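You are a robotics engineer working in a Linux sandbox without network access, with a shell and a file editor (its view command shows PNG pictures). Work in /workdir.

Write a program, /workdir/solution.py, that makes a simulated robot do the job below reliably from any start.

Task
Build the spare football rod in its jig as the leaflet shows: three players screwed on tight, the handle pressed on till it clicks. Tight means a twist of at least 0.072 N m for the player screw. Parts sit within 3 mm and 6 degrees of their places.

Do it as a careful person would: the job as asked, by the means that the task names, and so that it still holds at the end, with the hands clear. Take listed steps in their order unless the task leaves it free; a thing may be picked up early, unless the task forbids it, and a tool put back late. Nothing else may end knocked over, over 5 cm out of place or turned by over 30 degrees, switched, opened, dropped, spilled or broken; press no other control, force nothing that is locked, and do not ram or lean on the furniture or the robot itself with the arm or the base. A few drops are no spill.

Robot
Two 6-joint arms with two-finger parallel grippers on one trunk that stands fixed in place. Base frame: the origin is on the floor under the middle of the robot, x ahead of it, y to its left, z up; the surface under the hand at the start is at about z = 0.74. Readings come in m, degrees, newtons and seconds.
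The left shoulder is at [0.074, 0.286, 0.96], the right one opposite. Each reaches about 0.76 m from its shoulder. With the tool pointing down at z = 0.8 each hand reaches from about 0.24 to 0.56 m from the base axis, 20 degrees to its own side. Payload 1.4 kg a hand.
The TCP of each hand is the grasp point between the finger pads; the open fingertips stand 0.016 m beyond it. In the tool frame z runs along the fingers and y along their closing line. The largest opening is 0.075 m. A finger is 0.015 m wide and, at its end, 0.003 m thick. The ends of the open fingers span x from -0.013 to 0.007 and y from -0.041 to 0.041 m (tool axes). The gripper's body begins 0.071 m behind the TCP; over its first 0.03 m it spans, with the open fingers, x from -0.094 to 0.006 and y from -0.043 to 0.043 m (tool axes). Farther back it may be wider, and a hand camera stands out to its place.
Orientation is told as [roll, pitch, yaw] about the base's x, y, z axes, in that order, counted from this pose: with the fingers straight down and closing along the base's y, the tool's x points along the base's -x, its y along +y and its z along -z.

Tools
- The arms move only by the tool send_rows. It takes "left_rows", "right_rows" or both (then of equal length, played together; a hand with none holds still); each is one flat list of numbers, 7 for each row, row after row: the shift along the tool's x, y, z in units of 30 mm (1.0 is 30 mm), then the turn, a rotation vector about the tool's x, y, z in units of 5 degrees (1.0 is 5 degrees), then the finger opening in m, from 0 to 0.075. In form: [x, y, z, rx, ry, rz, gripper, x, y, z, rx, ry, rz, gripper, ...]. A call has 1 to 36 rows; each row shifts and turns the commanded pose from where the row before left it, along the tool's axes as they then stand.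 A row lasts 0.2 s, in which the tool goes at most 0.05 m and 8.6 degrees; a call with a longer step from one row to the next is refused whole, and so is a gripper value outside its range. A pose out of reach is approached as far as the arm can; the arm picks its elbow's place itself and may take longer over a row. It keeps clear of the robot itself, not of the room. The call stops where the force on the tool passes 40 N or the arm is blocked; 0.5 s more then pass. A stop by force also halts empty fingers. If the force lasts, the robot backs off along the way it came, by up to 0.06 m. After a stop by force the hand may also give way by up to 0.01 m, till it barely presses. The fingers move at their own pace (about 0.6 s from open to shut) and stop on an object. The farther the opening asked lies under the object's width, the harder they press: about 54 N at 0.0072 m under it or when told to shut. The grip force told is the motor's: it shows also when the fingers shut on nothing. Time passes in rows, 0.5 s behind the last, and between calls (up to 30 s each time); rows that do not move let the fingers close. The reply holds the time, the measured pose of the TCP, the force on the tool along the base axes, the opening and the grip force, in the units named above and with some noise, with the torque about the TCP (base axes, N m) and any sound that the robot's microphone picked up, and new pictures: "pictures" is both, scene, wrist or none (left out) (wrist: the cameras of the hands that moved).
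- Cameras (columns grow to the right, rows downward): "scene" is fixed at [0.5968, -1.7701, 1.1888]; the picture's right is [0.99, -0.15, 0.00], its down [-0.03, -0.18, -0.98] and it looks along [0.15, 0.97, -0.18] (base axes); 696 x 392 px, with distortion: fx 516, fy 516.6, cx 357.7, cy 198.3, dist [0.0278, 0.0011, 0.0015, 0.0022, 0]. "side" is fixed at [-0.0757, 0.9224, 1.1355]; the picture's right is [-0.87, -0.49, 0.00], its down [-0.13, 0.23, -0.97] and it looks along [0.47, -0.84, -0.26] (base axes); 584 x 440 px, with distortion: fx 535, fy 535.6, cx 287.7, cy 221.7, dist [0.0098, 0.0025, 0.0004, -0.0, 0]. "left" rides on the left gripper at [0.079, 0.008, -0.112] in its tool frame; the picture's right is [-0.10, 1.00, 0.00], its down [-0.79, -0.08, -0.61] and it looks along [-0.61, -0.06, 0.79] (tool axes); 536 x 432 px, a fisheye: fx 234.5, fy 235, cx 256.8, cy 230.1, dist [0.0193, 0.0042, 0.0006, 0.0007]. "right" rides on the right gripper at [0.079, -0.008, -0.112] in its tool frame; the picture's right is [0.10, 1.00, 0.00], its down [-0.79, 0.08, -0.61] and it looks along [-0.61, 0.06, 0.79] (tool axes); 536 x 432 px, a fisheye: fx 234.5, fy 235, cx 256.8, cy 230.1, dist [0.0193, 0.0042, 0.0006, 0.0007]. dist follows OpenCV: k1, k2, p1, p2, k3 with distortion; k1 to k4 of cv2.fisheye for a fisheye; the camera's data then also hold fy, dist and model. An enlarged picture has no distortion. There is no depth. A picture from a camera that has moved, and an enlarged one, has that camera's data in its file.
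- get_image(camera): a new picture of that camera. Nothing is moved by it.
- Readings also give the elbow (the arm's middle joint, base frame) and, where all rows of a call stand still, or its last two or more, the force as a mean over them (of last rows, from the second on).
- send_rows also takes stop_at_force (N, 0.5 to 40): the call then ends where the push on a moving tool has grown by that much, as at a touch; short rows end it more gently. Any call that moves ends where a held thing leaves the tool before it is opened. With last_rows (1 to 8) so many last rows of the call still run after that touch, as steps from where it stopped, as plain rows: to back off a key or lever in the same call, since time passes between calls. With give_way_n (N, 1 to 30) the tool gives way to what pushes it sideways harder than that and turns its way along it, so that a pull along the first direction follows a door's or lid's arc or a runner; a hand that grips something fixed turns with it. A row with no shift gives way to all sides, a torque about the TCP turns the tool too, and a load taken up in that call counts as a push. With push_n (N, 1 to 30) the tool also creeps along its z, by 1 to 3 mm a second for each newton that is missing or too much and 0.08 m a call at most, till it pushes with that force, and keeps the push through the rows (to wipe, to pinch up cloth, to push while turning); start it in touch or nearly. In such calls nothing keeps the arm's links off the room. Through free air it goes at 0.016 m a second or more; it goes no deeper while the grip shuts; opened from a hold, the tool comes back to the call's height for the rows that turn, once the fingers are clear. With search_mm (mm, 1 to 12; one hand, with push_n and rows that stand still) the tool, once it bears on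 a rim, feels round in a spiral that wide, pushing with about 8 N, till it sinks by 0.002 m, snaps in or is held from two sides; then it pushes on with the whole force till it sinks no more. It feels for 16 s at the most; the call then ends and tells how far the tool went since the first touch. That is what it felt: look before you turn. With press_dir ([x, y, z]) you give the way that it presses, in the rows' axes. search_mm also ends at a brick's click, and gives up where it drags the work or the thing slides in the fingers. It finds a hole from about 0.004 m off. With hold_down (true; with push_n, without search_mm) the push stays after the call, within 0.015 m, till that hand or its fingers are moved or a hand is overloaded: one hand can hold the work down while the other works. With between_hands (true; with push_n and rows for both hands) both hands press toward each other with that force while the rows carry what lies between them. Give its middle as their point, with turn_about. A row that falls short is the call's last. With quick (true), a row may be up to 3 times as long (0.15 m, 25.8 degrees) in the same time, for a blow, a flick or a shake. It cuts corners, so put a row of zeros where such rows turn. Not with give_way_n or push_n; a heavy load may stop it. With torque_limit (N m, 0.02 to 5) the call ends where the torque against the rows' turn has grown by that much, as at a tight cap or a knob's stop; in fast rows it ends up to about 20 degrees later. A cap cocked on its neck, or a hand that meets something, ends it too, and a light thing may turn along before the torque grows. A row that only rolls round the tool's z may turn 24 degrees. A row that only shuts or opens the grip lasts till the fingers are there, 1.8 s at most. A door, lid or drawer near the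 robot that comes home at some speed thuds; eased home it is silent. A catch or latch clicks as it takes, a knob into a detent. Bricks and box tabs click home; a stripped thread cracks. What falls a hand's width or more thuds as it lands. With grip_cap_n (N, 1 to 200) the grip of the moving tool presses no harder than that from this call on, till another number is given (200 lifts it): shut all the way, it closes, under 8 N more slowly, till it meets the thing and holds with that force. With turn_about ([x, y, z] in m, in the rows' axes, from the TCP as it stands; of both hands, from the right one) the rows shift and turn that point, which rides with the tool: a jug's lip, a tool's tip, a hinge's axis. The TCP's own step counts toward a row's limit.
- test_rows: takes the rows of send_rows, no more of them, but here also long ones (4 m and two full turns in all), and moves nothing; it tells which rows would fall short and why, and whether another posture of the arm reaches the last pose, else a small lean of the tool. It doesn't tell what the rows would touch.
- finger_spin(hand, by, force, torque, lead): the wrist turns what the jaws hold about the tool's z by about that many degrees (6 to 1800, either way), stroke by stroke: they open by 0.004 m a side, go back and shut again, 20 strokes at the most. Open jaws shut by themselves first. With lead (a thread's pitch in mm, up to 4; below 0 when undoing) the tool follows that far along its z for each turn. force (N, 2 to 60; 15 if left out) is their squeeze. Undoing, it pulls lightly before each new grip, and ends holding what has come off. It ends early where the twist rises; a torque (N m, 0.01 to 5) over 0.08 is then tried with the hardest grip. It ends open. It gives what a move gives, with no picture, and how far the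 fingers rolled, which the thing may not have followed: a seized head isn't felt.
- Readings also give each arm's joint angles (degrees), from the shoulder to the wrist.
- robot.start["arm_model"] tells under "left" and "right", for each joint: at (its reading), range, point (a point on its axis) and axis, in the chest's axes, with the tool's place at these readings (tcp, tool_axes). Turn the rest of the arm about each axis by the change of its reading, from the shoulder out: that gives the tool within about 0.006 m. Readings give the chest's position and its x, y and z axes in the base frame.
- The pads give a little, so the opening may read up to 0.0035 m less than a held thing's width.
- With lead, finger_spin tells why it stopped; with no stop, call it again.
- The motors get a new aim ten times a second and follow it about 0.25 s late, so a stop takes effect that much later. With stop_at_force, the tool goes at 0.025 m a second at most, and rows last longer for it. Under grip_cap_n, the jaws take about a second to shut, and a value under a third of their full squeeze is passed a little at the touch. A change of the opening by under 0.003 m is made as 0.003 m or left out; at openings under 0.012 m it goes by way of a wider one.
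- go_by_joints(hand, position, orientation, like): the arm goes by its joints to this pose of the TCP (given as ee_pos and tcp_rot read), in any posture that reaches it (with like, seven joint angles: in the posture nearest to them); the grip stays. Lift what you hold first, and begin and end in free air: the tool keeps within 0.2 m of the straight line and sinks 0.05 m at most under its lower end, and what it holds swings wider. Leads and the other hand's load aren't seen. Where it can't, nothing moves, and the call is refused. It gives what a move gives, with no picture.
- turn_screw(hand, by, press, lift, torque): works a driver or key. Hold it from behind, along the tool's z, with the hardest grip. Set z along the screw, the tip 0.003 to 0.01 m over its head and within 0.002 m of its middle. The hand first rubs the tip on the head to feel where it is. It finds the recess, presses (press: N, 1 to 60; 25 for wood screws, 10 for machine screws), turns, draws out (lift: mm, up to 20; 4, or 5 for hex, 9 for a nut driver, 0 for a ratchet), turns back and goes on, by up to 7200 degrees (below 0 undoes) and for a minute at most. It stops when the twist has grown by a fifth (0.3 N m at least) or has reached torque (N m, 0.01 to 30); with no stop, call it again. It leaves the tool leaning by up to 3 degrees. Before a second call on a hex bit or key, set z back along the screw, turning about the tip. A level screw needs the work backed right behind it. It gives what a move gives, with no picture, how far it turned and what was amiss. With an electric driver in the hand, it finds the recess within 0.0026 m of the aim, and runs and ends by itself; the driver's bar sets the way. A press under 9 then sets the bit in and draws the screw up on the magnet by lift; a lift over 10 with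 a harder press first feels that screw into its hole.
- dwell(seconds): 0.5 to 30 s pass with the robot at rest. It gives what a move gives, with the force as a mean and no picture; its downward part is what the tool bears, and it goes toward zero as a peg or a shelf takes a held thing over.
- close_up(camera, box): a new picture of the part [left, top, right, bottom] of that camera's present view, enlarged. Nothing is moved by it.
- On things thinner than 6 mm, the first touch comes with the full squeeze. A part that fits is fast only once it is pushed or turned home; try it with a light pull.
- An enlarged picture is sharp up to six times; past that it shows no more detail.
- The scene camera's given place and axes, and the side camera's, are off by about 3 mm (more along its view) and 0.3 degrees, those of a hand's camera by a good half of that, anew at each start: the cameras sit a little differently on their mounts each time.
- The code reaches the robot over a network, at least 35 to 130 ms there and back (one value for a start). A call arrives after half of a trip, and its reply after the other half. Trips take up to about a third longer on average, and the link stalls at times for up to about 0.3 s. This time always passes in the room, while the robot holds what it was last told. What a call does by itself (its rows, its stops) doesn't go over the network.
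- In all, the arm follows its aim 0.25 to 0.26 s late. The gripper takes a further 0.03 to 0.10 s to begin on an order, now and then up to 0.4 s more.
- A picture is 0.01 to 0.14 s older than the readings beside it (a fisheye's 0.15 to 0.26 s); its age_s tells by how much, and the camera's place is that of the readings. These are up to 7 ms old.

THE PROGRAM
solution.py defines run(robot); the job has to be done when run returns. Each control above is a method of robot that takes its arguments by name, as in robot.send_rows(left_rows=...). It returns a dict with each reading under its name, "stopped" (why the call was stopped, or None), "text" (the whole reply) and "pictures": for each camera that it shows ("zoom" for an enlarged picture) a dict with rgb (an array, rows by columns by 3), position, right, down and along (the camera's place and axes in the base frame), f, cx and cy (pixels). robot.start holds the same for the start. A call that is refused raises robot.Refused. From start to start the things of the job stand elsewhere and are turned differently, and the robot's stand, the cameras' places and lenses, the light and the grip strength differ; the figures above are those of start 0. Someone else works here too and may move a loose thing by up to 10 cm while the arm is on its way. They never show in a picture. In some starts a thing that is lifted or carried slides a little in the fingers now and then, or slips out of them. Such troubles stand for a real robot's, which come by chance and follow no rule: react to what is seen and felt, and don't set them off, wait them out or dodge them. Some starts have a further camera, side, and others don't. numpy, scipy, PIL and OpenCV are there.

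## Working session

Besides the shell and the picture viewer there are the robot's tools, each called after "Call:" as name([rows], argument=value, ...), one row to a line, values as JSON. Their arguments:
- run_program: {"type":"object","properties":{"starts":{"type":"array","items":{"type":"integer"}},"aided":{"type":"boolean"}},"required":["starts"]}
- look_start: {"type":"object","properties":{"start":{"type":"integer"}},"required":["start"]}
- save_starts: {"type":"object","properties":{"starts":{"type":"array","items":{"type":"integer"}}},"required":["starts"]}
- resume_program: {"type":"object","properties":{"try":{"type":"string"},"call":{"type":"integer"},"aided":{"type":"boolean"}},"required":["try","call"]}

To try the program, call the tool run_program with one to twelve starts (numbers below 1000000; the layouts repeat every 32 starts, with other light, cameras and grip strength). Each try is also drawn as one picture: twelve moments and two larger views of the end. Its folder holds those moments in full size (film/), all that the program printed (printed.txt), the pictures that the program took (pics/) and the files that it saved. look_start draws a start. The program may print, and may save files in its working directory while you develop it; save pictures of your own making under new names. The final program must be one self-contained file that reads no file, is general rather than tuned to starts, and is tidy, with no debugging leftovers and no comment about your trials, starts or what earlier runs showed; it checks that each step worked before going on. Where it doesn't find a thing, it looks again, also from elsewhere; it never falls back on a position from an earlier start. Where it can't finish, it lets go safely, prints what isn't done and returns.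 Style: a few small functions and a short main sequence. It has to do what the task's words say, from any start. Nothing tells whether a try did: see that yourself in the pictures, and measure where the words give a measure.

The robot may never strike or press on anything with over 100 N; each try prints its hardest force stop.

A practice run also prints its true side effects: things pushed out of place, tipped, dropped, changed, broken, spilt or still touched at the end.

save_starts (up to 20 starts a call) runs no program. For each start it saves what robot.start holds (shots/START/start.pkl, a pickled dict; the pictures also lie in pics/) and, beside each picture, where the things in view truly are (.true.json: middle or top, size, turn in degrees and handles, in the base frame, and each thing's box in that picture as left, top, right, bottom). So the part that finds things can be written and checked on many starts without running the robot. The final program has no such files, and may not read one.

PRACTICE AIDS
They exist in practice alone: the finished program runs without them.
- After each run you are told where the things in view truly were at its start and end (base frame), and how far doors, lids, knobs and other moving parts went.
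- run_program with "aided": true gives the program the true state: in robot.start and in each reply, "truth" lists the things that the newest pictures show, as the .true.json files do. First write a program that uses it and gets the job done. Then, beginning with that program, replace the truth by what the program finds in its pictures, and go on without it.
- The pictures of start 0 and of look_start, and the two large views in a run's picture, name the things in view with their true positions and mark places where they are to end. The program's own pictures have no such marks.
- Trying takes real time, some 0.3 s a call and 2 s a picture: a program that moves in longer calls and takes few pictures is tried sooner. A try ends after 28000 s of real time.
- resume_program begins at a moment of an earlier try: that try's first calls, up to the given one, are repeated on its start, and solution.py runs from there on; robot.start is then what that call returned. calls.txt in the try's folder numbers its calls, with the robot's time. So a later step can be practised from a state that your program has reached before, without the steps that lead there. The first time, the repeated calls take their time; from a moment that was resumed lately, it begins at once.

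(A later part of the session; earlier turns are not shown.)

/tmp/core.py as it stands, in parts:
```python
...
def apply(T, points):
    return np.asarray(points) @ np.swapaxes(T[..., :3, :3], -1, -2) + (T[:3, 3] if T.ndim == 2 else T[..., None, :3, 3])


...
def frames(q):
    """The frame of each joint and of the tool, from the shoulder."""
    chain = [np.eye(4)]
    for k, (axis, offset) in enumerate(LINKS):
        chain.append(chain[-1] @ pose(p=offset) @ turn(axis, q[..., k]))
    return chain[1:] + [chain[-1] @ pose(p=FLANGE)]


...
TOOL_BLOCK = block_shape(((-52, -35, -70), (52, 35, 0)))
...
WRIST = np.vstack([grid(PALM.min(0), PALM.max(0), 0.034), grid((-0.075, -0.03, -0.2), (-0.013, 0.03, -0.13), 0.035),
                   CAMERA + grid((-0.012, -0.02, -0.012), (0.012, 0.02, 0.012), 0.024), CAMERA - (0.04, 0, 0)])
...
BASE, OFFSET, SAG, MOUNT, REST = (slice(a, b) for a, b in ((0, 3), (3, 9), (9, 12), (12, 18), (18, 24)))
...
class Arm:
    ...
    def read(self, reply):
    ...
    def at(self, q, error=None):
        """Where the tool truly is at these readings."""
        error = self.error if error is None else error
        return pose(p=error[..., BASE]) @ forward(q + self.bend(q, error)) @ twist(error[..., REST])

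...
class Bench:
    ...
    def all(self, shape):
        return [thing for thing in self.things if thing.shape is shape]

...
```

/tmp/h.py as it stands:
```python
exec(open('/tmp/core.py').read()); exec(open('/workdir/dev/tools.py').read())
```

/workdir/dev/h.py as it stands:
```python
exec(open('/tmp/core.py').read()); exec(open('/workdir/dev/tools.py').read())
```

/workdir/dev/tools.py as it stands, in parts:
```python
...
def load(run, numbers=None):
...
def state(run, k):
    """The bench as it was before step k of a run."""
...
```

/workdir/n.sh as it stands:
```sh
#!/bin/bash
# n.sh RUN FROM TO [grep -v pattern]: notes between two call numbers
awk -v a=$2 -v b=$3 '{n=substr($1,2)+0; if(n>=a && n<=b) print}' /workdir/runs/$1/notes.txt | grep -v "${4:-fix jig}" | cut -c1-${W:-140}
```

```bash
cd /workdir; python3 - <<'E'
exec(open('/workdir/dev/h.py').read())
M=pickle.load(open('runs/033_start3/moves.pkl','rb')); b=state('033_start3',11); a=b.arms[1]
print([(t.T[:3,3]) for t in b.all(TOOL_BLOCK)])
m=[m for m in M if m['n']==712][0]
d=lambda P: np.hypot(np.hypot(P[:,0]-.054,P[:,1]+.48),np.maximum(P[:,2]-.182,0))
for q in m['aims'][::2]:
    T=a.at(q); ch=frames(q+a.error[OFFSET]); P=apply(T,WRIST); k=d(P).argmin()
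    print(q.round(), (T[:3,3]*1000).round(), '%.0f'%(d(P).min()*1000), (WRIST[k]*1000).round(), (P[k]*1000).round(), 'j5',((ch[4][:3,3]+a.error[BASE])*1000).round(),'j4',((ch[3][:3,3]+a.error[BASE])*1000).round())
E
grep -n "^71[0-3]" runs/033_start3/calls.txt | cut -c1-300; ls runs/033_start3/film
```

```text
[array([ 0.053, -0.479,  0.027])]
[-24.  36. 118.  53.  26.  38.] [-153. -388.   24.] 94 [ -94.   62. -130.] [ -37. -504.   76.] j5 [-103. -512.  134.] j4 [ -72. -526.  200.]
[-21.  32. 115.  58.  25.  41.] [-141. -379.   48.] 77 [ -94.   62. -130.] [ -22. -490.  104.] j5 [ -88. -499.  162.] j4 [ -59. -510.  229.]
[-15.  31. 113.  56.  18.  46.] [-130. -374.   41.] 59 [ -94.   62. -130.] [  -3. -466.  112.] j5 [ -68. -471.  171.] j4 [ -43. -477.  241.]
[ -9.  30. 111.  56.  10.  51.] [-119. -368.   38.] 58 [ -94.   62. -130.] [  13. -439.  123.] j5 [ -52. -440.  182.] j4 [ -31. -443.  253.]
[ -3.  30. 109.  55.   3.  56.] [-104. -360.   38.] 74 [ -94.   31. -130.] [   2. -428.  142.] j5 [ -40. -406.  193.] j4 [ -22. -407.  265.]
[  3.  29. 107.  54.  -4.  61.] [ -87. -349.   41.] 92 [ -94.    0. -130.] [ -10. -414.  166.] j5 [ -32. -370.  205.] j4 [ -19. -369.  278.]
[  9.  28. 105.  54. -12.  66.] [ -69. -336.   48.] 105 [-94.   0. -71.] [  -7. -394.  129.] j5 [ -28. -333.  217.] j4 [ -20. -332.  291.]
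[ 15.  27. 102.  53. -19.  71.] [ -51. -318.   58.] 123 [-94. -31. -71.] [ -21. -382.  158.] j5 [ -28. -295.  230.] j4 [ -25. -294.  304.]
[ 21.  26. 100.  52. -26.  76.] [ -33. -296.   73.] 147 [-94. -62. -71.] [ -41. -368.  185.] j5 [ -34. -257.  243.] j4 [ -35. -257.  317.]
[ 27.  26.  98.  52. -33.  81.] [ -18. -270.   92.] 176 [-94. -62. -71.] [ -41. -334.  207.] j5 [ -44. -219.  257.] j4 [ -49. -221.  331.]
[ 32.  25.  96.  51. -41.  86.] [  -6. -239.  116.] 212 [-94. -62. -71.] [ -46. -299.  228.] j5 [ -59. -182.  272.] j4 [ -68. -188.  345.]
[ 38.  24.  94.  50. -48.  91.] [   1. -206.  143.] 251 [-94. -62. -71.] [ -56. -265.  248.] j5 [ -78. -147.  287.] j4 [ -90. -156.  359.]
[ 42.  28.  93.  49. -50.  91.] [  -1. -185.  126.] 269 [-94. -62. -71.] [ -57. -241.  234.] j5 [ -84. -123.  267.] j4 [ -94. -131.  340.]
[ 42.  34.  92.  47. -50.  89.] [  -5. -179.   88.] 270 [-94. -62. -71.] [ -50. -231.  201.] j5 [ -79. -113.  230.] j4 [ -85. -119.  304.]
[ 43.  38.  92.  46. -49.  88.] [  -9. -177.   58.] 273 [-94. -62. -71.] [ -47. -226.  176.] j5 [ -78. -107.  203.] j4 [ -81. -110.  276.]
710:710 1158.9 s send_rows
711:711 1159.2 s test_rows
712:712 1165.6 s send_rows
713:713 1165.9 s close_up
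00_0s.png
01_91s.png
02_275s.png
03_531s.png
04_1022s.png
05_1400s.png
06_2130s.png
07_2905s.png
08_3571s.png
09_4167s.png
10_5121s.png
11_5715s.png
```

```bash
cd /workdir; python3 - <<'E'
from PIL import Image
import glob
fs=['runs/033_start3/film/05_1400s.png','runs/033_start3/film/07_2905s.png','runs/033_start0/film/'+sorted(f.split('/')[-1] for f in glob.glob('runs/033_start0/film/*'))[8],'start0/pics/000_side.png']
ims=[Image.open(f).convert('RGB') for f in fs]; print([i.size for i in ims])
W=Image.new('RGB',(1400,1000))
for k,i in enumerate(ims): W.paste(i.resize((700,int(700*i.size[1]/i.size[0]))),(k%2*700,k//2*500))
W.save('/tmp/a.png')
E
```

```text
[(640, 400), (640, 400), (640, 400), (584, 440)]
```

View /tmp/a.png

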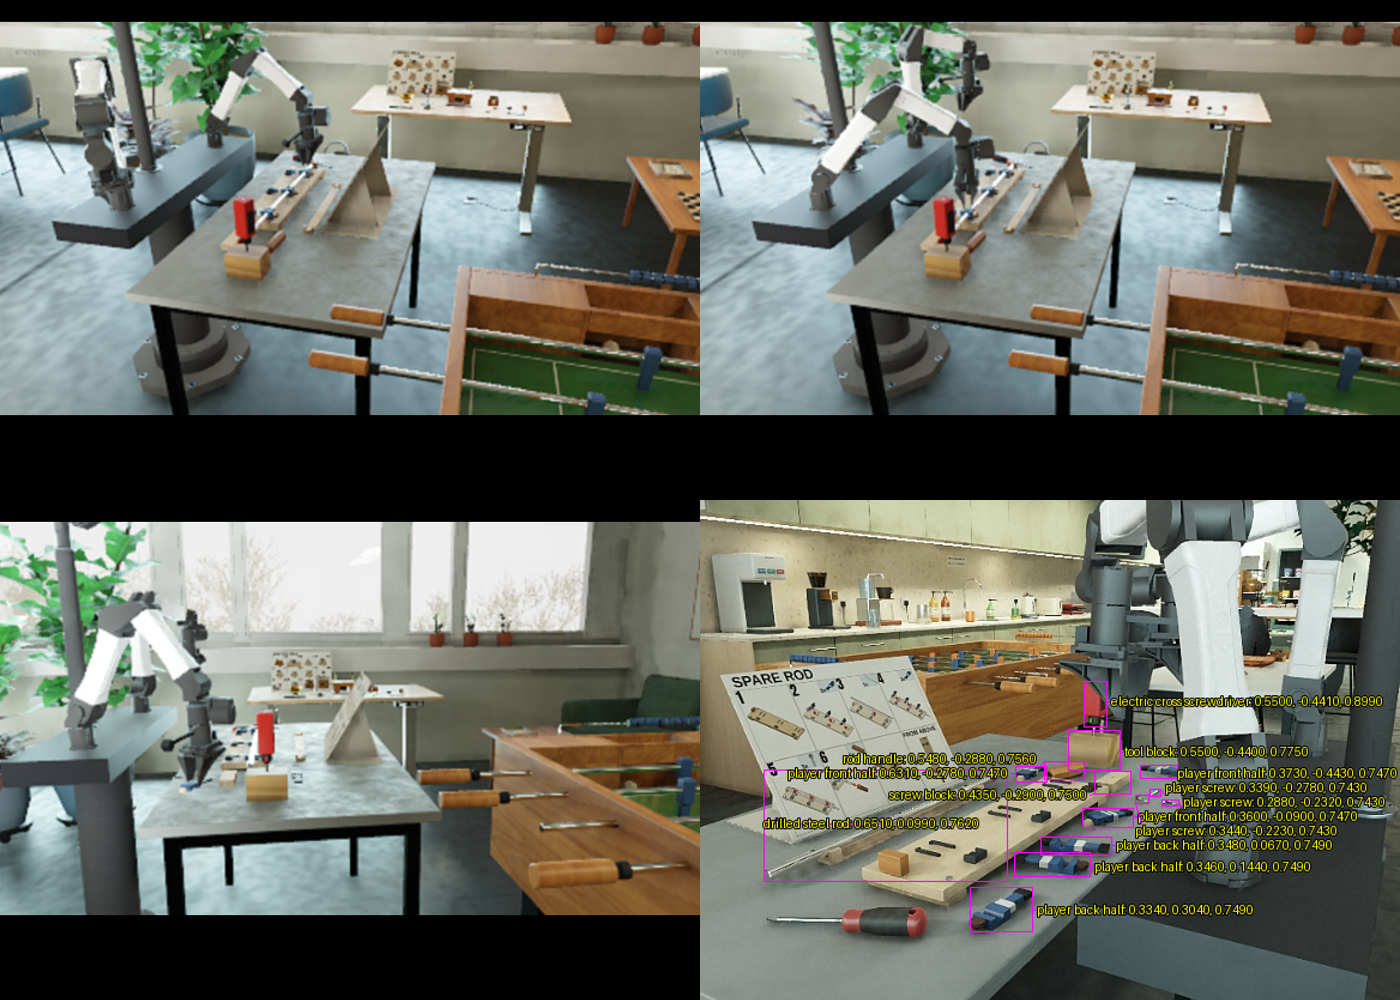

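```bash
cd /workdir; W=130 ./n.sh 033_start3 121 176 "fix jig\|block" | head -22; echo; W=130 ./n.sh 033_start0 252 292 "fix jig\|block" | head -16; echo; W=130 ./n.sh 033_start10 70 90 "fix jig\|block" | grep near;  W=130 ./n.sh 033_start10 430 480 "fix jig" | grep near
```

```text
[121] v37 refine back 0.72 (0.6 190.3 -1.1 | 0.3 -0.2 0.0) moved [ 0.6  0.3 -1.1  0.3 -0.2  0. ]
[121] END [ 0.6  0.3 -1.1  0.3 -0.2  0. ] astray 0.6
[121] STEP 3 the right back half clock 222.4 186.1
[124] v38 refine back 0.76 (-111.9 7.0 -30.0 | -0.1 -0.3 -86.6) moved [ 2.1  0.  -0.  -0.1 -0.3  1.4]
[124] PLAN 10.6 right back (-111.9 7.0 -30.0 | -0.1 -0.3 -86.6) grip (22.0 -5.5 11.1 | 0.0 -20.0 90.0) 0.044 to (-140.0 40.0 -30.0
[132] v39 refine back 0.77 (-109.0 6.9 -28.4 | 0.0 0.1 -86.6) moved [ 0.3  2.9  1.7  0.1  0.4 -0.1]
[134] v40 refine back 0.72 (-111.0 8.2 -28.5 | 0.2 0.2 -86.7) moved [-1.5 -1.9 -0.2  0.2  0.1 -0.1]
[137] grip off [ 0.1 -0.8  0.2  0.1  0.2  0.1] q [ 56.  47.  87.  32. -15.  54.]
[138] width 0.0261
[154] v41 refine back 0.86 (-140.3 35.3 -29.1 | 0.1 -0.2 60.6) moved [-4.3 -2.1  0.9  0.1 -0.2  0.6]
[154] PLAN 0.0 right back (-140.3 35.3 -29.1 | 0.1 -0.2 60.6) grip (-18.4 0.0 10.5 | 0.0 -5.0 0.0) 0.046 to (0.0 -190.0 0.0 | 0.0 
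[162] v42 refine back 0.00 (-140.9 39.5 -29.5 | 0.1 -0.2 60.8) moved [ 3.4  2.5 -0.4  0.   0.   0.1]
[162] v42 near back 0.00 (-138.8 29.1 -30.0 | 0.0 0.0 44.6) moved [ -4.6  -4.3  -0.9  -0.1   0.2 -16. ]
[162] TROUBLE the right back half it is not where it was
[165] STEP 103 the right back half clock 292.0 307.1
[172] v43 refine back 0.03 (-140.5 36.4 -29.4 | 0.1 -0.3 60.1) moved [ 1.   0.7 -0.3 -0.1 -0.2 -0.6]
[172] v43 near back 0.13 (-133.3 30.1 -30.0 | 0.0 0.0 -15.4) moved [ -1.   -8.6  -0.9  -0.2   0.1 -76. ]
[175] v44 refine back 0.03 (-137.8 36.7 -29.4 | 0.1 -0.3 63.8) moved [ 2.5 -1.5 -0.3 -0.  -0.1  3.2]
[175] v44 near back 0.88 (-152.0 84.1 -30.0 | 0.0 0.0 56.6) moved [36.9 34.2 -1.1 -0.1  0.2 -4. ]
[175] v44 refine back 0.83 (-151.2 83.8 -29.7 | 0.5 -1.0 55.1) moved [ 0.2 -0.9  0.3  0.4 -1.  -1.5]
[175] PLAN 1.5 left back (-151.2 83.8 -29.7 | 0.5 -1.0 55.1) grip (-22.5 0.0 11.1 | 0.0 -20.0 0.0) 0.046 to (0.0 -190.0 0.0 | 0.0 

[252] v63 refine rod 0.92 (0.2 0.3 0.1 | 3.1 -0.0 90.0) moved [ 0.3 -0.2  0.1  3.1 -0.   0. ]
[252] END [ 0.3 -0.2  0.1  3.1 -0.   0. ]
[252] STEP 7 the left front half clock 425.1 362.7
[257] v64 refine front 0.80 (-127.5 -112.1 -45.3 | -0.0 1.3 66.8) moved [ 0.1  0.6 -1.3 -0.1  1.3  2.8]
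[257] PLAN 7.4 right front (-127.5 -112.1 -45.3 | -0.0 1.3 66.8) grip (-18.4 0.0 21.5 | 0.0 -5.0 0.0) 0.046 to (-140.0 -80.0 -44.0
[261] v65 refine front 0.90 (-127.1 -110.1 -42.2 | 0.5 -0.3 66.6) moved [ 2.   0.5  3.2  0.5 -1.5 -0.2]
[263] v66 refine front 0.92 (-127.7 -110.0 -42.9 | 0.5 -0.4 66.6) moved [-0.2  0.6 -0.7  0.  -0.1  0. ]
[264] grip off [-0.   0.2 -0.5 -0.4  0.1  0.5] q [ 38.  39. 103.  31.   2. -30.]
[265] width 0.0293
[277] v67 refine front 0.84 (-141.2 -79.0 -45.7 | 0.3 0.4 -59.7) moved [-1.5 -0.5 -1.7  0.3  0.4  0.3]
[277] PLAN 0.0 left front (-141.2 -79.0 -45.7 | 0.3 0.4 -59.7) grip (-18.4 0.0 21.5 | 0.0 -5.0 0.0) 0.046 to (0.0 190.0 0.0 | 0.0 
[284] v68 refine front 0.06 (-141.5 -75.5 -44.5 | 0.2 0.0 -62.1) moved [-3.2  1.5  1.2 -0.1 -0.3 -2.4]
[284] v68 near front 0.00 (-151.8 -86.9 -44.0 | 0.0 0.0 -43.7) moved [  1.5 -13.1   1.8  -0.4  -0.3  16. ]
[284] TROUBLE the left front half it is not where it was
[287] STEP 107 the left front half clock 488.8 475.1
[290] v69 refine front 0.21 (-132.7 -73.2 -46.9 | 0.3 -1.0 -61.9) moved [-0.7 10.3 -1.2  0.  -1.3 -2.1]

[83] v28 near screw 0.82 (-202.6 -280.4 -39.2 | 0.0 4.4 68.0) moved [ 0.   0.1  0.  -0.3  0.   4. ]
[86] v29 near screw 0.61 (77.1 -204.2 -39.2 | 0.0 4.3 -108.0) moved [-2.3  4.1 -0.2  0.3  0.  -4. ]
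[89] v30 near screw 0.57 (198.0 -269.0 -39.2 | 0.0 4.3 -92.0) moved [  4.   -1.    0.3   7.   -0.  -91.7]
[479] v119 near screw 0.89 (-42.8 -413.1 -39.2 | 0.0 4.3 168.0) moved [-1.1  2.8 -0.1  0.   0.   0. ]
```

```bash
cd /workdir && wc src/*.py && cat src/a_*.py src/d_*.py
```

```text
  161   810  5688 src/a_geometry.py
  205  1468 10887 src/b_vision.py
  165  1238  7851 src/c_shapes.py
  241  1550 12962 src/d_arm.py
  131   789  6672 src/e_bench.py
  232  1884 13896 src/f_find.py
  277  1939 14125 src/g_carry.py
  323  2139 15362 src/h_build.py
   53   239  1967 src/i_main.py
 1788 12056 89410 total
"""Builds the spare football rod in its jig: back halves, rod, front halves, screws, handle.

Everything is placed in the jig's frame: the origin lies on the rod's line in the middle nest,
x points to the players' heads, y along the rod to the stop and z up. Lengths are in m and angles
in degrees, but shapes are written in mm. Parts are found by fitting their outlines to the hand
cameras' pictures; the jig's outline tells each arm where it truly is.
"""
import collections
import contextlib
import copy
import itertools
import time

import cv2
import numpy as np
from scipy.spatial.transform import Rotation

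MM = 0.001
X, Y, Z = np.eye(3)
DOWN = np.diag([-1.0, 1.0, -1.0])
TABLE, BOARD = -44 * MM, -14 * MM
NEAR, FAR = np.array([-0.22, -0.63]), np.array([0.25, 0.53])
BOARD_NEAR, BOARD_FAR = np.array([-0.092, -0.235]), np.array([0.05, 0.29])
NESTS = (190 * MM, 0.0, -190 * MM)


class Trouble(Exception):
    """A step did not work."""


class OutOfReach(Trouble):
    """The arm cannot make a move, and has not begun it."""


# ---------------------------------------------------------------- geometry

def unit(v):
    v = np.asarray(v, float)
    return v / np.maximum(np.linalg.norm(v, axis=-1, keepdims=True), 1e-12)


def pose(R=np.eye(3), p=(0, 0, 0)):
    T = np.zeros(np.broadcast_shapes(np.shape(R)[:-2], np.shape(p)[:-1]) + (4, 4))
    T[..., :3, :3], T[..., :3, 3], T[..., 3, 3] = R, p, 1
    return T


def shift(x=0, y=0, z=0):
    return pose(p=np.stack(np.broadcast_arrays(x, y, z), -1))


def turn(axis, degrees):
    angle = np.radians(degrees)[..., None, None]
    cross = np.cross(np.eye(3), axis)
    return pose(np.eye(3) + np.sin(angle) * cross + (1 - np.cos(angle)) * cross @ cross)


def inv(T):
    R = np.swapaxes(T[..., :3, :3], -1, -2)
    return pose(R, -(R @ T[..., :3, 3:])[..., 0])


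def apply(T, points):
    return np.asarray(points) @ np.swapaxes(T[..., :3, :3], -1, -2) + (T[:3, 3] if T.ndim == 2 else T[..., None, :3, 3])


def twist(move):
    """The pose that a shift and a rotation vector (radians) give."""
    return pose(Rotation.from_rotvec(move[..., 3:]).as_matrix(), move[..., :3])


def untwist(T):
    return np.concatenate([T[..., :3, 3], Rotation.from_matrix(T[..., :3, :3]).as_rotvec()], -1)


def apart(A, B):
    """Distance and angle between two poses."""
    move = untwist(inv(A) @ B)
    return np.linalg.norm(move[..., :3], axis=-1), np.degrees(np.linalg.norm(move[..., 3:], axis=-1))


def between(A, B, steps):
    """Poses along the straight way from A to B, without A."""
    return A @ twist(np.outer(np.arange(1, steps + 1) / steps, untwist(inv(A) @ B)))


def heading(T):
    return np.degrees(np.arctan2(T[..., 1, 0], T[..., 0, 0]))


def doubt(mm, degrees):
    """The covariance of a pose that is unsure by so much along and about its axes."""
    return np.diag(np.r_[np.ones(3) * mm * MM, np.radians(np.ones(3) * degrees)] ** 2)


def carried(T):
    """The matrix that retells a small move of a frame for the frame that lies at T in it."""
    R = T[:3, :3].T
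    return np.block([[R, -R @ np.cross(np.eye(3), T[:3, 3])], [np.zeros((3, 3)), R]])


def round_about(point, radius):
    return np.asarray(point) + radius * np.array([X, -X, Y, -Y])


def upward(T):
    """The steepest way along the jaws' faces."""
    return unit(Z - T[..., 2:3, 1] * T[..., :3, 1])


def hand_at(tip, yaw=0, tilt=0, lean=0):
    """The tool's pose with its fingertips at `tip`; tilt leans it over its camera, lean along its jaws."""
    return pose(p=tip) @ turn(Z, yaw) @ turn(X, lean) @ turn(Y, -np.asarray(tilt)) @ pose(DOWN) @ shift(z=-TIP)


# ---------------------------------------------------------------- kinematics

TIP = 16 * MM
SHOULDERS = {'left': (0.06, 0.3, 0.96), 'right': (0.06, -0.3, 0.96)}
UPPER, FORE, CRANK = 0.264, np.hypot(0.06, 0.245), np.arctan2(0.06, 0.245)
LINKS = ((Z, (0, 0, 0)), (Y, (0.02, 0, 0)), (Y, (0, 0, UPPER)), (Y, (-0.06, 0, 0.245)), (-X, (0, 0, 0.074)), (Z, (0, 0, 0)))
FLANGE = np.array([0.044, 0, 0.1663])
LIMITS = np.array([[-100, -30, 28, -84, -84, -115], [100, 110, 162, 85, 84, 115]])


def frames(q):
    """The frame of each joint and of the tool, from the shoulder."""
    chain = [np.eye(4)]
    for k, (axis, offset) in enumerate(LINKS):
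        chain.append(chain[-1] @ pose(p=offset) @ turn(axis, q[..., k]))
    return chain[1:] + [chain[-1] @ pose(p=FLANGE)]


def forward(q):
    return frames(q)[-1]


def inverse(T):
    """Joint angles for a tool pose told from the shoulder; out of reach, the elbow comes out straight."""
    wrist = T[..., :3, 3] - T[..., :3, :3] @ FLANGE
    yaw = np.degrees(np.arctan2(wrist[..., 1], wrist[..., 0]))
    local = turn(Z, -yaw) @ T
    pitch = np.arctan2(local[..., 0, 2], local[..., 2, 2]) % (2 * np.pi)
    side = np.degrees(np.arcsin(np.clip(local[..., 1, 2], -1, 1)))
    roll = heading(turn(X, side) @ turn(Y, -np.degrees(pitch)) @ local)
    out = np.hypot(wrist[..., 0], wrist[..., 1]) - 0.02 - 0.074 * np.sin(pitch)
    up = wrist[..., 2] - 0.074 * np.cos(pitch)
    bend = np.arccos(np.clip((out ** 2 + up ** 2 - UPPER ** 2 - FORE ** 2) / (2 * UPPER * FORE), -1, 1))
    shoulder = np.degrees(np.arctan2(out, up) - np.arctan2(FORE * np.sin(bend), UPPER + FORE * np.cos(bend)))
    elbow = np.degrees(bend + CRANK)
    return np.stack([yaw, shoulder, elbow, np.degrees(pitch) - shoulder - elbow, side, roll], -1)


def jacobian(q):
    """The tool's small moves, in its own axes, for a degree of each joint."""
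    return untwist(inv(forward(q)) @ forward(q + 0.01 * np.eye(6))).T / 0.01


def spare(q):
    """How many degrees the joints keep from their limits."""
    return np.minimum(q - LIMITS[0], LIMITS[1] - q).min(-1)


# ---------------------------------------------------------------- an arm

STICTION = np.array([0.28, 0.85, 0.5, 0.35, 0.45, 0.45])
PLAY = np.array([0.18, 0, 0, 0, 0, 0.2])
STIFFNESS = np.array([80, 80, 70, 20, 10, 10])
FLAT = np.array([1, 1, 0, 0, 0, 1])
SHAKE = np.array([0, 0, 0, 0, 1.5, 1.5])
DRIFT = doubt(1.0, 0.4)
STRIDE = np.array([1.5, 1.5, 1.5, 2.5, 2.5, 3.5])
BASE, OFFSET, SAG, MOUNT, REST = (slice(a, b) for a, b in ((0, 3), (3, 9), (9, 12), (12, 18), (18, 24)))


def camera_axes(picture):
    return Rotation.from_matrix(np.array([picture['right'], picture['down'], picture['along']]).T).as_matrix()


def yielding(q, load):
    """How far the joints yield when the tool exerts a load: a force, and the point on the tool where it acts."""
    force = load[0] @ forward(q)[:3, :3]
    return np.degrees(np.degrees(np.r_[force, np.cross(load[1], force)] @ jacobian(q)) / STIFFNESS)


class Arm:
    """An arm with its camera. Its readings are off, so a Kalman filter, fed with views of the jig and the fingers,
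    keeps an `error`: the shoulder's place, the joints' offsets and sag, the camera's seat, and a rest that drifts."""

    def __init__(self, robot, hand):
        self.robot, self.hand, self.opening, self.parked = robot, hand, 0.075, False
        self.side, self.heard = 1 if hand == 'left' else -1, ''
        self.held, self.hold, self.wide = None, np.eye(4), 0.075
        self.error = np.r_[np.subtract(SHOULDERS[hand], (0.5, 0.15, 0.74 - TABLE)), np.zeros(6), 0.15, 0.5, 0.8, np.zeros(12)]
        self.unsure = np.diag(np.r_[0.1, 0.1, 0.005, 1, 1, 1, 3, 3, 3, 0.3, 0.4, 0.4,
                                    np.diag(doubt((2, 2, 3), 0.35)) ** 0.5, np.diag(DRIFT) ** 0.5] ** 2)
        self.q, self.slack = None, np.zeros(6)
        self.read(robot.start)
        self.command, self.aim, self.load = forward(self.q), self.q, np.zeros((2, 3))
        self.lens = robot.start['pictures'][hand]
        self.seat = pose(self.told[:3, :3].T @ camera_axes(self.lens), CAMERA + self.side * 7.7 * MM * Y)

    def call(self, control, **arguments):
        try:
            reply = getattr(self.robot, control)(**arguments)
        except self.robot.Refused as refusal:
            raise Trouble('the robot refused: %s' % refusal)
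        self.heard += str(reply.get('heard') or '')
        return reply

    def read(self, reply):
        self.reply, self.width = reply, reply[self.hand + '_grip_width']
        R = Rotation.from_euler('xyz', reply[self.hand + '_tcp_rot'], degrees=True).as_matrix()
        self.told = pose(R @ DOWN, reply[self.hand + '_ee_pos'])
        q = inverse(pose(p=-np.array(SHOULDERS[self.hand])) @ self.told)
        if self.q is not None:
            self.slack = np.clip(self.slack - (q - self.q), -PLAY, PLAY)
            distance, angle = apart(forward(self.q), forward(q))
            keep = np.r_[np.ones(18), np.full(6, np.exp(-(distance + angle * 0.003) / 0.2))]
            self.error *= keep
            self.unsure *= np.outer(keep, keep)
            self.unsure[REST, REST] += DRIFT * (1 - keep[-1] ** 2) + doubt(0.2, 0.05)
        self.q = q
        self.carry()

    def carry(self):
        if self.held:
            self.held.T = self.tool @ self.hold

    def bend(self, q, error):
        """What the joints' true angles have beyond their readings."""
        return error[..., OFFSET] + error[..., SAG] * np.sin(np.radians(q[..., 1:4].cumsum(-1))) @ np.eye(6)[1:4]

    def at(self, q, error=None):
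        """Where the tool truly is at these readings."""
        error = self.error if error is None else error
        return pose(p=error[..., BASE]) @ forward(q + self.bend(q, error)) @ twist(error[..., REST])

    def joints(self, T):
        """The readings at which the tool truly is at T."""
        q = inverse(pose(p=-self.error[BASE]) @ T @ inv(twist(self.error[REST])))
        return q - self.bend(q - self.bend(q, self.error), self.error)

    @property
    def tool(self):
        return self.at(self.q + self.slack)

    def mount(self, error):
        return self.seat @ twist(error[..., MOUNT])

    def camera(self, error):
        return self.at(self.q + self.slack, error) @ self.mount(error)

    def effect(self, shown):
        """How a pose that depends on `error` follows each part of it."""
        return untwist(inv(shown(self.error)) @ shown(self.error + 1e-6 * np.eye(24))).T / 1e-6

    def doubt_of(self, T):
        """How unsure the arm is of where a thing that lies at T shows in its pictures."""
        effect = self.effect(lambda error: inv(self.camera(error)) @ T)
        return effect @ self.unsure @ effect.T

    def learn(self, shown, seen, information):
        """Takes in the pose `seen` that a picture gives for what `shown` works out from the error."""
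        noise = np.linalg.inv(information + np.linalg.inv(doubt(1000, 300))) + doubt(0.1, 0.05)
        before = self.error.copy()
        for _ in range(3):
            effect = self.effect(shown)
            gain = self.unsure @ effect.T @ np.linalg.inv(effect @ self.unsure @ effect.T + noise)
            self.error = before + gain @ (untwist(inv(shown(self.error)) @ seen) + effect @ (self.error - before))
        self.unsure -= gain @ effect @ self.unsure
        self.carry()

    def reaches(self, q):
        """Whether these readings keep within the joints' ranges and off the beam under the shoulders."""
        x, _, z = np.moveaxis(apply(forward(q), [(-0.044, 0, -0.06), CAMERA]), -1, 0)
        return (spare(q) > 0) & (np.hypot(x + 0.01, np.maximum(z + 0.182, 0)) > (0.205, 0.15)).all(-1)

    def rows(self, way):
        """The rows that lead the commanded pose through these poses. The robot rounds each; the next makes up for it."""
        rows, command = [], self.command
        for goal in way:
            distance, angle = apart(command, goal)
            for T in between(command, goal, int(max(distance / 0.048, angle / 8.4)) + 1):
                move = untwist(inv(command) @ T)
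                move = np.r_[move[:3].round(4), np.radians(np.degrees(move[3:]).round(2))]
                command = command @ twist(move)
                rows.append((np.r_[move[:3] / 0.03, np.degrees(move[3:]) / 5, self.opening], command))
        return rows

    def send(self, aims, opening=None, load=None, **options):
        """Commands joint angles, one after the other, ahead by as much as the joints yield to the load, which changes evenly."""
        self.opening = self.opening if opening is None else opening
        aims = np.atleast_2d(aims)
        loads = np.linspace(self.load, self.load if load is None else load, len(aims) + 1)[1:]
        rows = self.rows(forward(aims + [yielding(*both) for both in zip(aims, loads)]))
        if spare(aims).min() < min(-2.5, spare(self.aim) - 1):
            raise OutOfReach('a pose is out of reach')
        for first in range(0, len(rows), 36):
            numbers, commands = map(np.array, zip(*rows[first:first + 36]))
            order = {self.hand + '_rows': numbers.ravel().tolist()}
            if apart(self.command, commands)[0].max() > 0.03 and 'fall short' in self.call('test_rows', **order)['text']:
                raise OutOfReach('the arm cannot go that way')
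            self.read(self.call('send_rows', **order, **options))
            self.command, self.load = commands[-1], loads[-1]
            self.aim = aims[-1] if first + 36 >= len(rows) else self.q
            if self.reply['stopped']:
                reason = self.reply['stopped']
                self.relax()
                raise Trouble('the arm was stopped: %s' % reason)
            if self.held and self.width < 2 * MM:
                raise Trouble('it slipped out of the hand')

    def relax(self):
        """Commands the very pose that is read."""
        self.command, self.aim, self.load = forward(self.q), self.q, np.zeros((2, 3))
        self.read(self.call('go_by_joints', hand=self.hand, position=self.reply[self.hand + '_ee_pos'],
                            orientation=self.reply[self.hand + '_tcp_rot']))

    def follow(self, way, **options):
        """Goes through these readings, each joint commanded ahead by as much as it sticks."""
        aims, lead, rest = [], np.clip(self.aim - self.q, -STICTION, STICTION), self.q + self.slack
        for q in way:
            moving = np.abs(q - rest) > 0.1
            lead = np.where(moving, np.sign(q - rest) * (0.9 * STICTION + PLAY), lead)
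            rest = np.where(moving, q, rest)
            aims.append(q + lead)
        self.send(aims, **options)

    def glide(self, T, step=0.012):
        """Goes straight to T."""
        distance, angle = apart(self.tool, T)
        self.follow(self.joints(between(self.tool, T, int(max(distance / step, angle / 5)) + 1)))

    def peck(self, goal, hold, back):
        """Backs off and comes afresh, always in the same manner, so that the frame at `hold` on the tool misses the goal
        by much the same each time; gives that miss. The first joint is too coarse for small steps: the wrist stands in."""
        q, top = (self.joints(pose(p=step) @ goal @ inv(hold)) for step in (0 * back, back))
        lead = np.where(np.abs(q - top) > 0.3, 0.8 * np.sign(q - top) * STICTION, -0.17 * SHAKE)
        gap = self.q[0] + self.slack[0] - q[0]
        if abs(gap) < 0.35 and lead[0] == 0:
            follow = carried(hold) @ jacobian(q) * np.array([[1], [1], [1], [0.02], [0.02], [0.05]])
            step = np.r_[self.aim[0] - q[0], -gap * np.linalg.lstsq(follow[:, 1:], follow[:, 0], rcond=None)[0]]
        else:
            step = np.eye(6)[0] * -np.sign(gap) * (lead[0] == 0) * (0.8 * STICTION + PLAY)
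        way = [top - lead + SHAKE] * 2 + [top - lead] * 2 + list(np.linspace(top, q, 5)[1:] + lead)
        self.send(way + step)
        return untwist(inv(goal) @ self.tool @ hold)

    def land(self, T, tolerance, touch=False):
        """Brings the tool to T, within the tolerance if a few tries do it; with `touch`, its fingertips feel for the table there."""
        tip, miss = pose(T[:3, :3].T, TIP * Z), np.zeros(6)
        learnt = FLAT if touch else np.ones(6)
        for gain in (0.7, 0.5, 0.4, 0.3, 0.3, 0.3):
            miss += gain * learnt * (self.peck(T @ tip @ twist(-miss) @ shift(z=-5 * MM * touch), tip, 20 * MM * upward(T)) - miss)
            if np.linalg.norm((untwist(inv(T @ tip) @ self.tool @ tip) * learnt)[:3]) < tolerance:
                break

    def grip(self, opening):
        self.send([self.aim] * 3, opening)

    def look(self, points=None, margin=12):
        """The camera's whole picture, or an enlarged one of these points."""
        time.sleep(0.25)
        if points is None:
            picture = self.call('get_image', camera=self.hand)['pictures'][self.hand]
        else:
            size = np.array(self.lens['rgb'].shape[1::-1])
            pixels = np.clip(project(self.lens, apply(inv(self.camera(self.error)), points)), 0, size)
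            half = np.clip(np.ptp(pixels, axis=0).max() / 2 + margin, 40, 150)
            middle = np.clip((pixels.min(0) + pixels.max(0)) / 2, half * 0.8, size - half * 0.8)
            box = np.clip([middle - half, middle + half], 0, size).astype(int).ravel().tolist()
            picture = self.call('close_up', camera=self.hand, box=box)['pictures']['zoom']
        aside = pose((self.told @ self.seat)[:3, :3].T @ camera_axes(picture))
        view = View(picture, self.camera(self.error) @ aside)
        view.aside, margin = aside, int(picture['f'] / 90) + 1
        for side, k in itertools.product((1, -1), (0, 4, 8)):
            view.cover(apply(self.tool, finger(side, self.width)[k:k + 8]), margin)
        view.cover(apply(self.tool, PALM), margin)
        return view

    def fix(self, view, others=(), shape=JIG, guess=np.eye(4), unsure=None):
        """Finds the jig in the view and learns from it where the tool is; says whether that worked."""
        unsure = 2 * self.doubt_of(np.eye(4)) if unsure is None else unsure
        if len(outline(view, shape, guess, others)[0]) < 35:
            return False
        seen, share, information = fit(view, shape, guess, unsure, others)
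        note('fix', view, Thing(shape, guess), seen, share)
        if share < 0.55:
            return False
        self.learn(lambda error: inv(self.camera(error)), inv(self.camera(self.error)) @ seen, information / 4)
        view.eye = self.camera(self.error) @ view.aside
        return True

    def find_fingers(self):
        """Learns from the open fingertips how the camera truly sits on the hand."""
        view = self.look(apply(self.tool, [(0, side * 0.045, z) for side in (1, -1) for z in (TIP, -0.02)]))
        view.free[3:-3, 3:-3] = 1
        seen, share, information = fit(view, tips_shape(self.width), self.tool, doubt(2, 0.3))
        if share > 0.6:
            self.learn(lambda error: inv(self.mount(error)), inv(self.camera(self.error)) @ seen, information / 16)
        return share > 0.6
```

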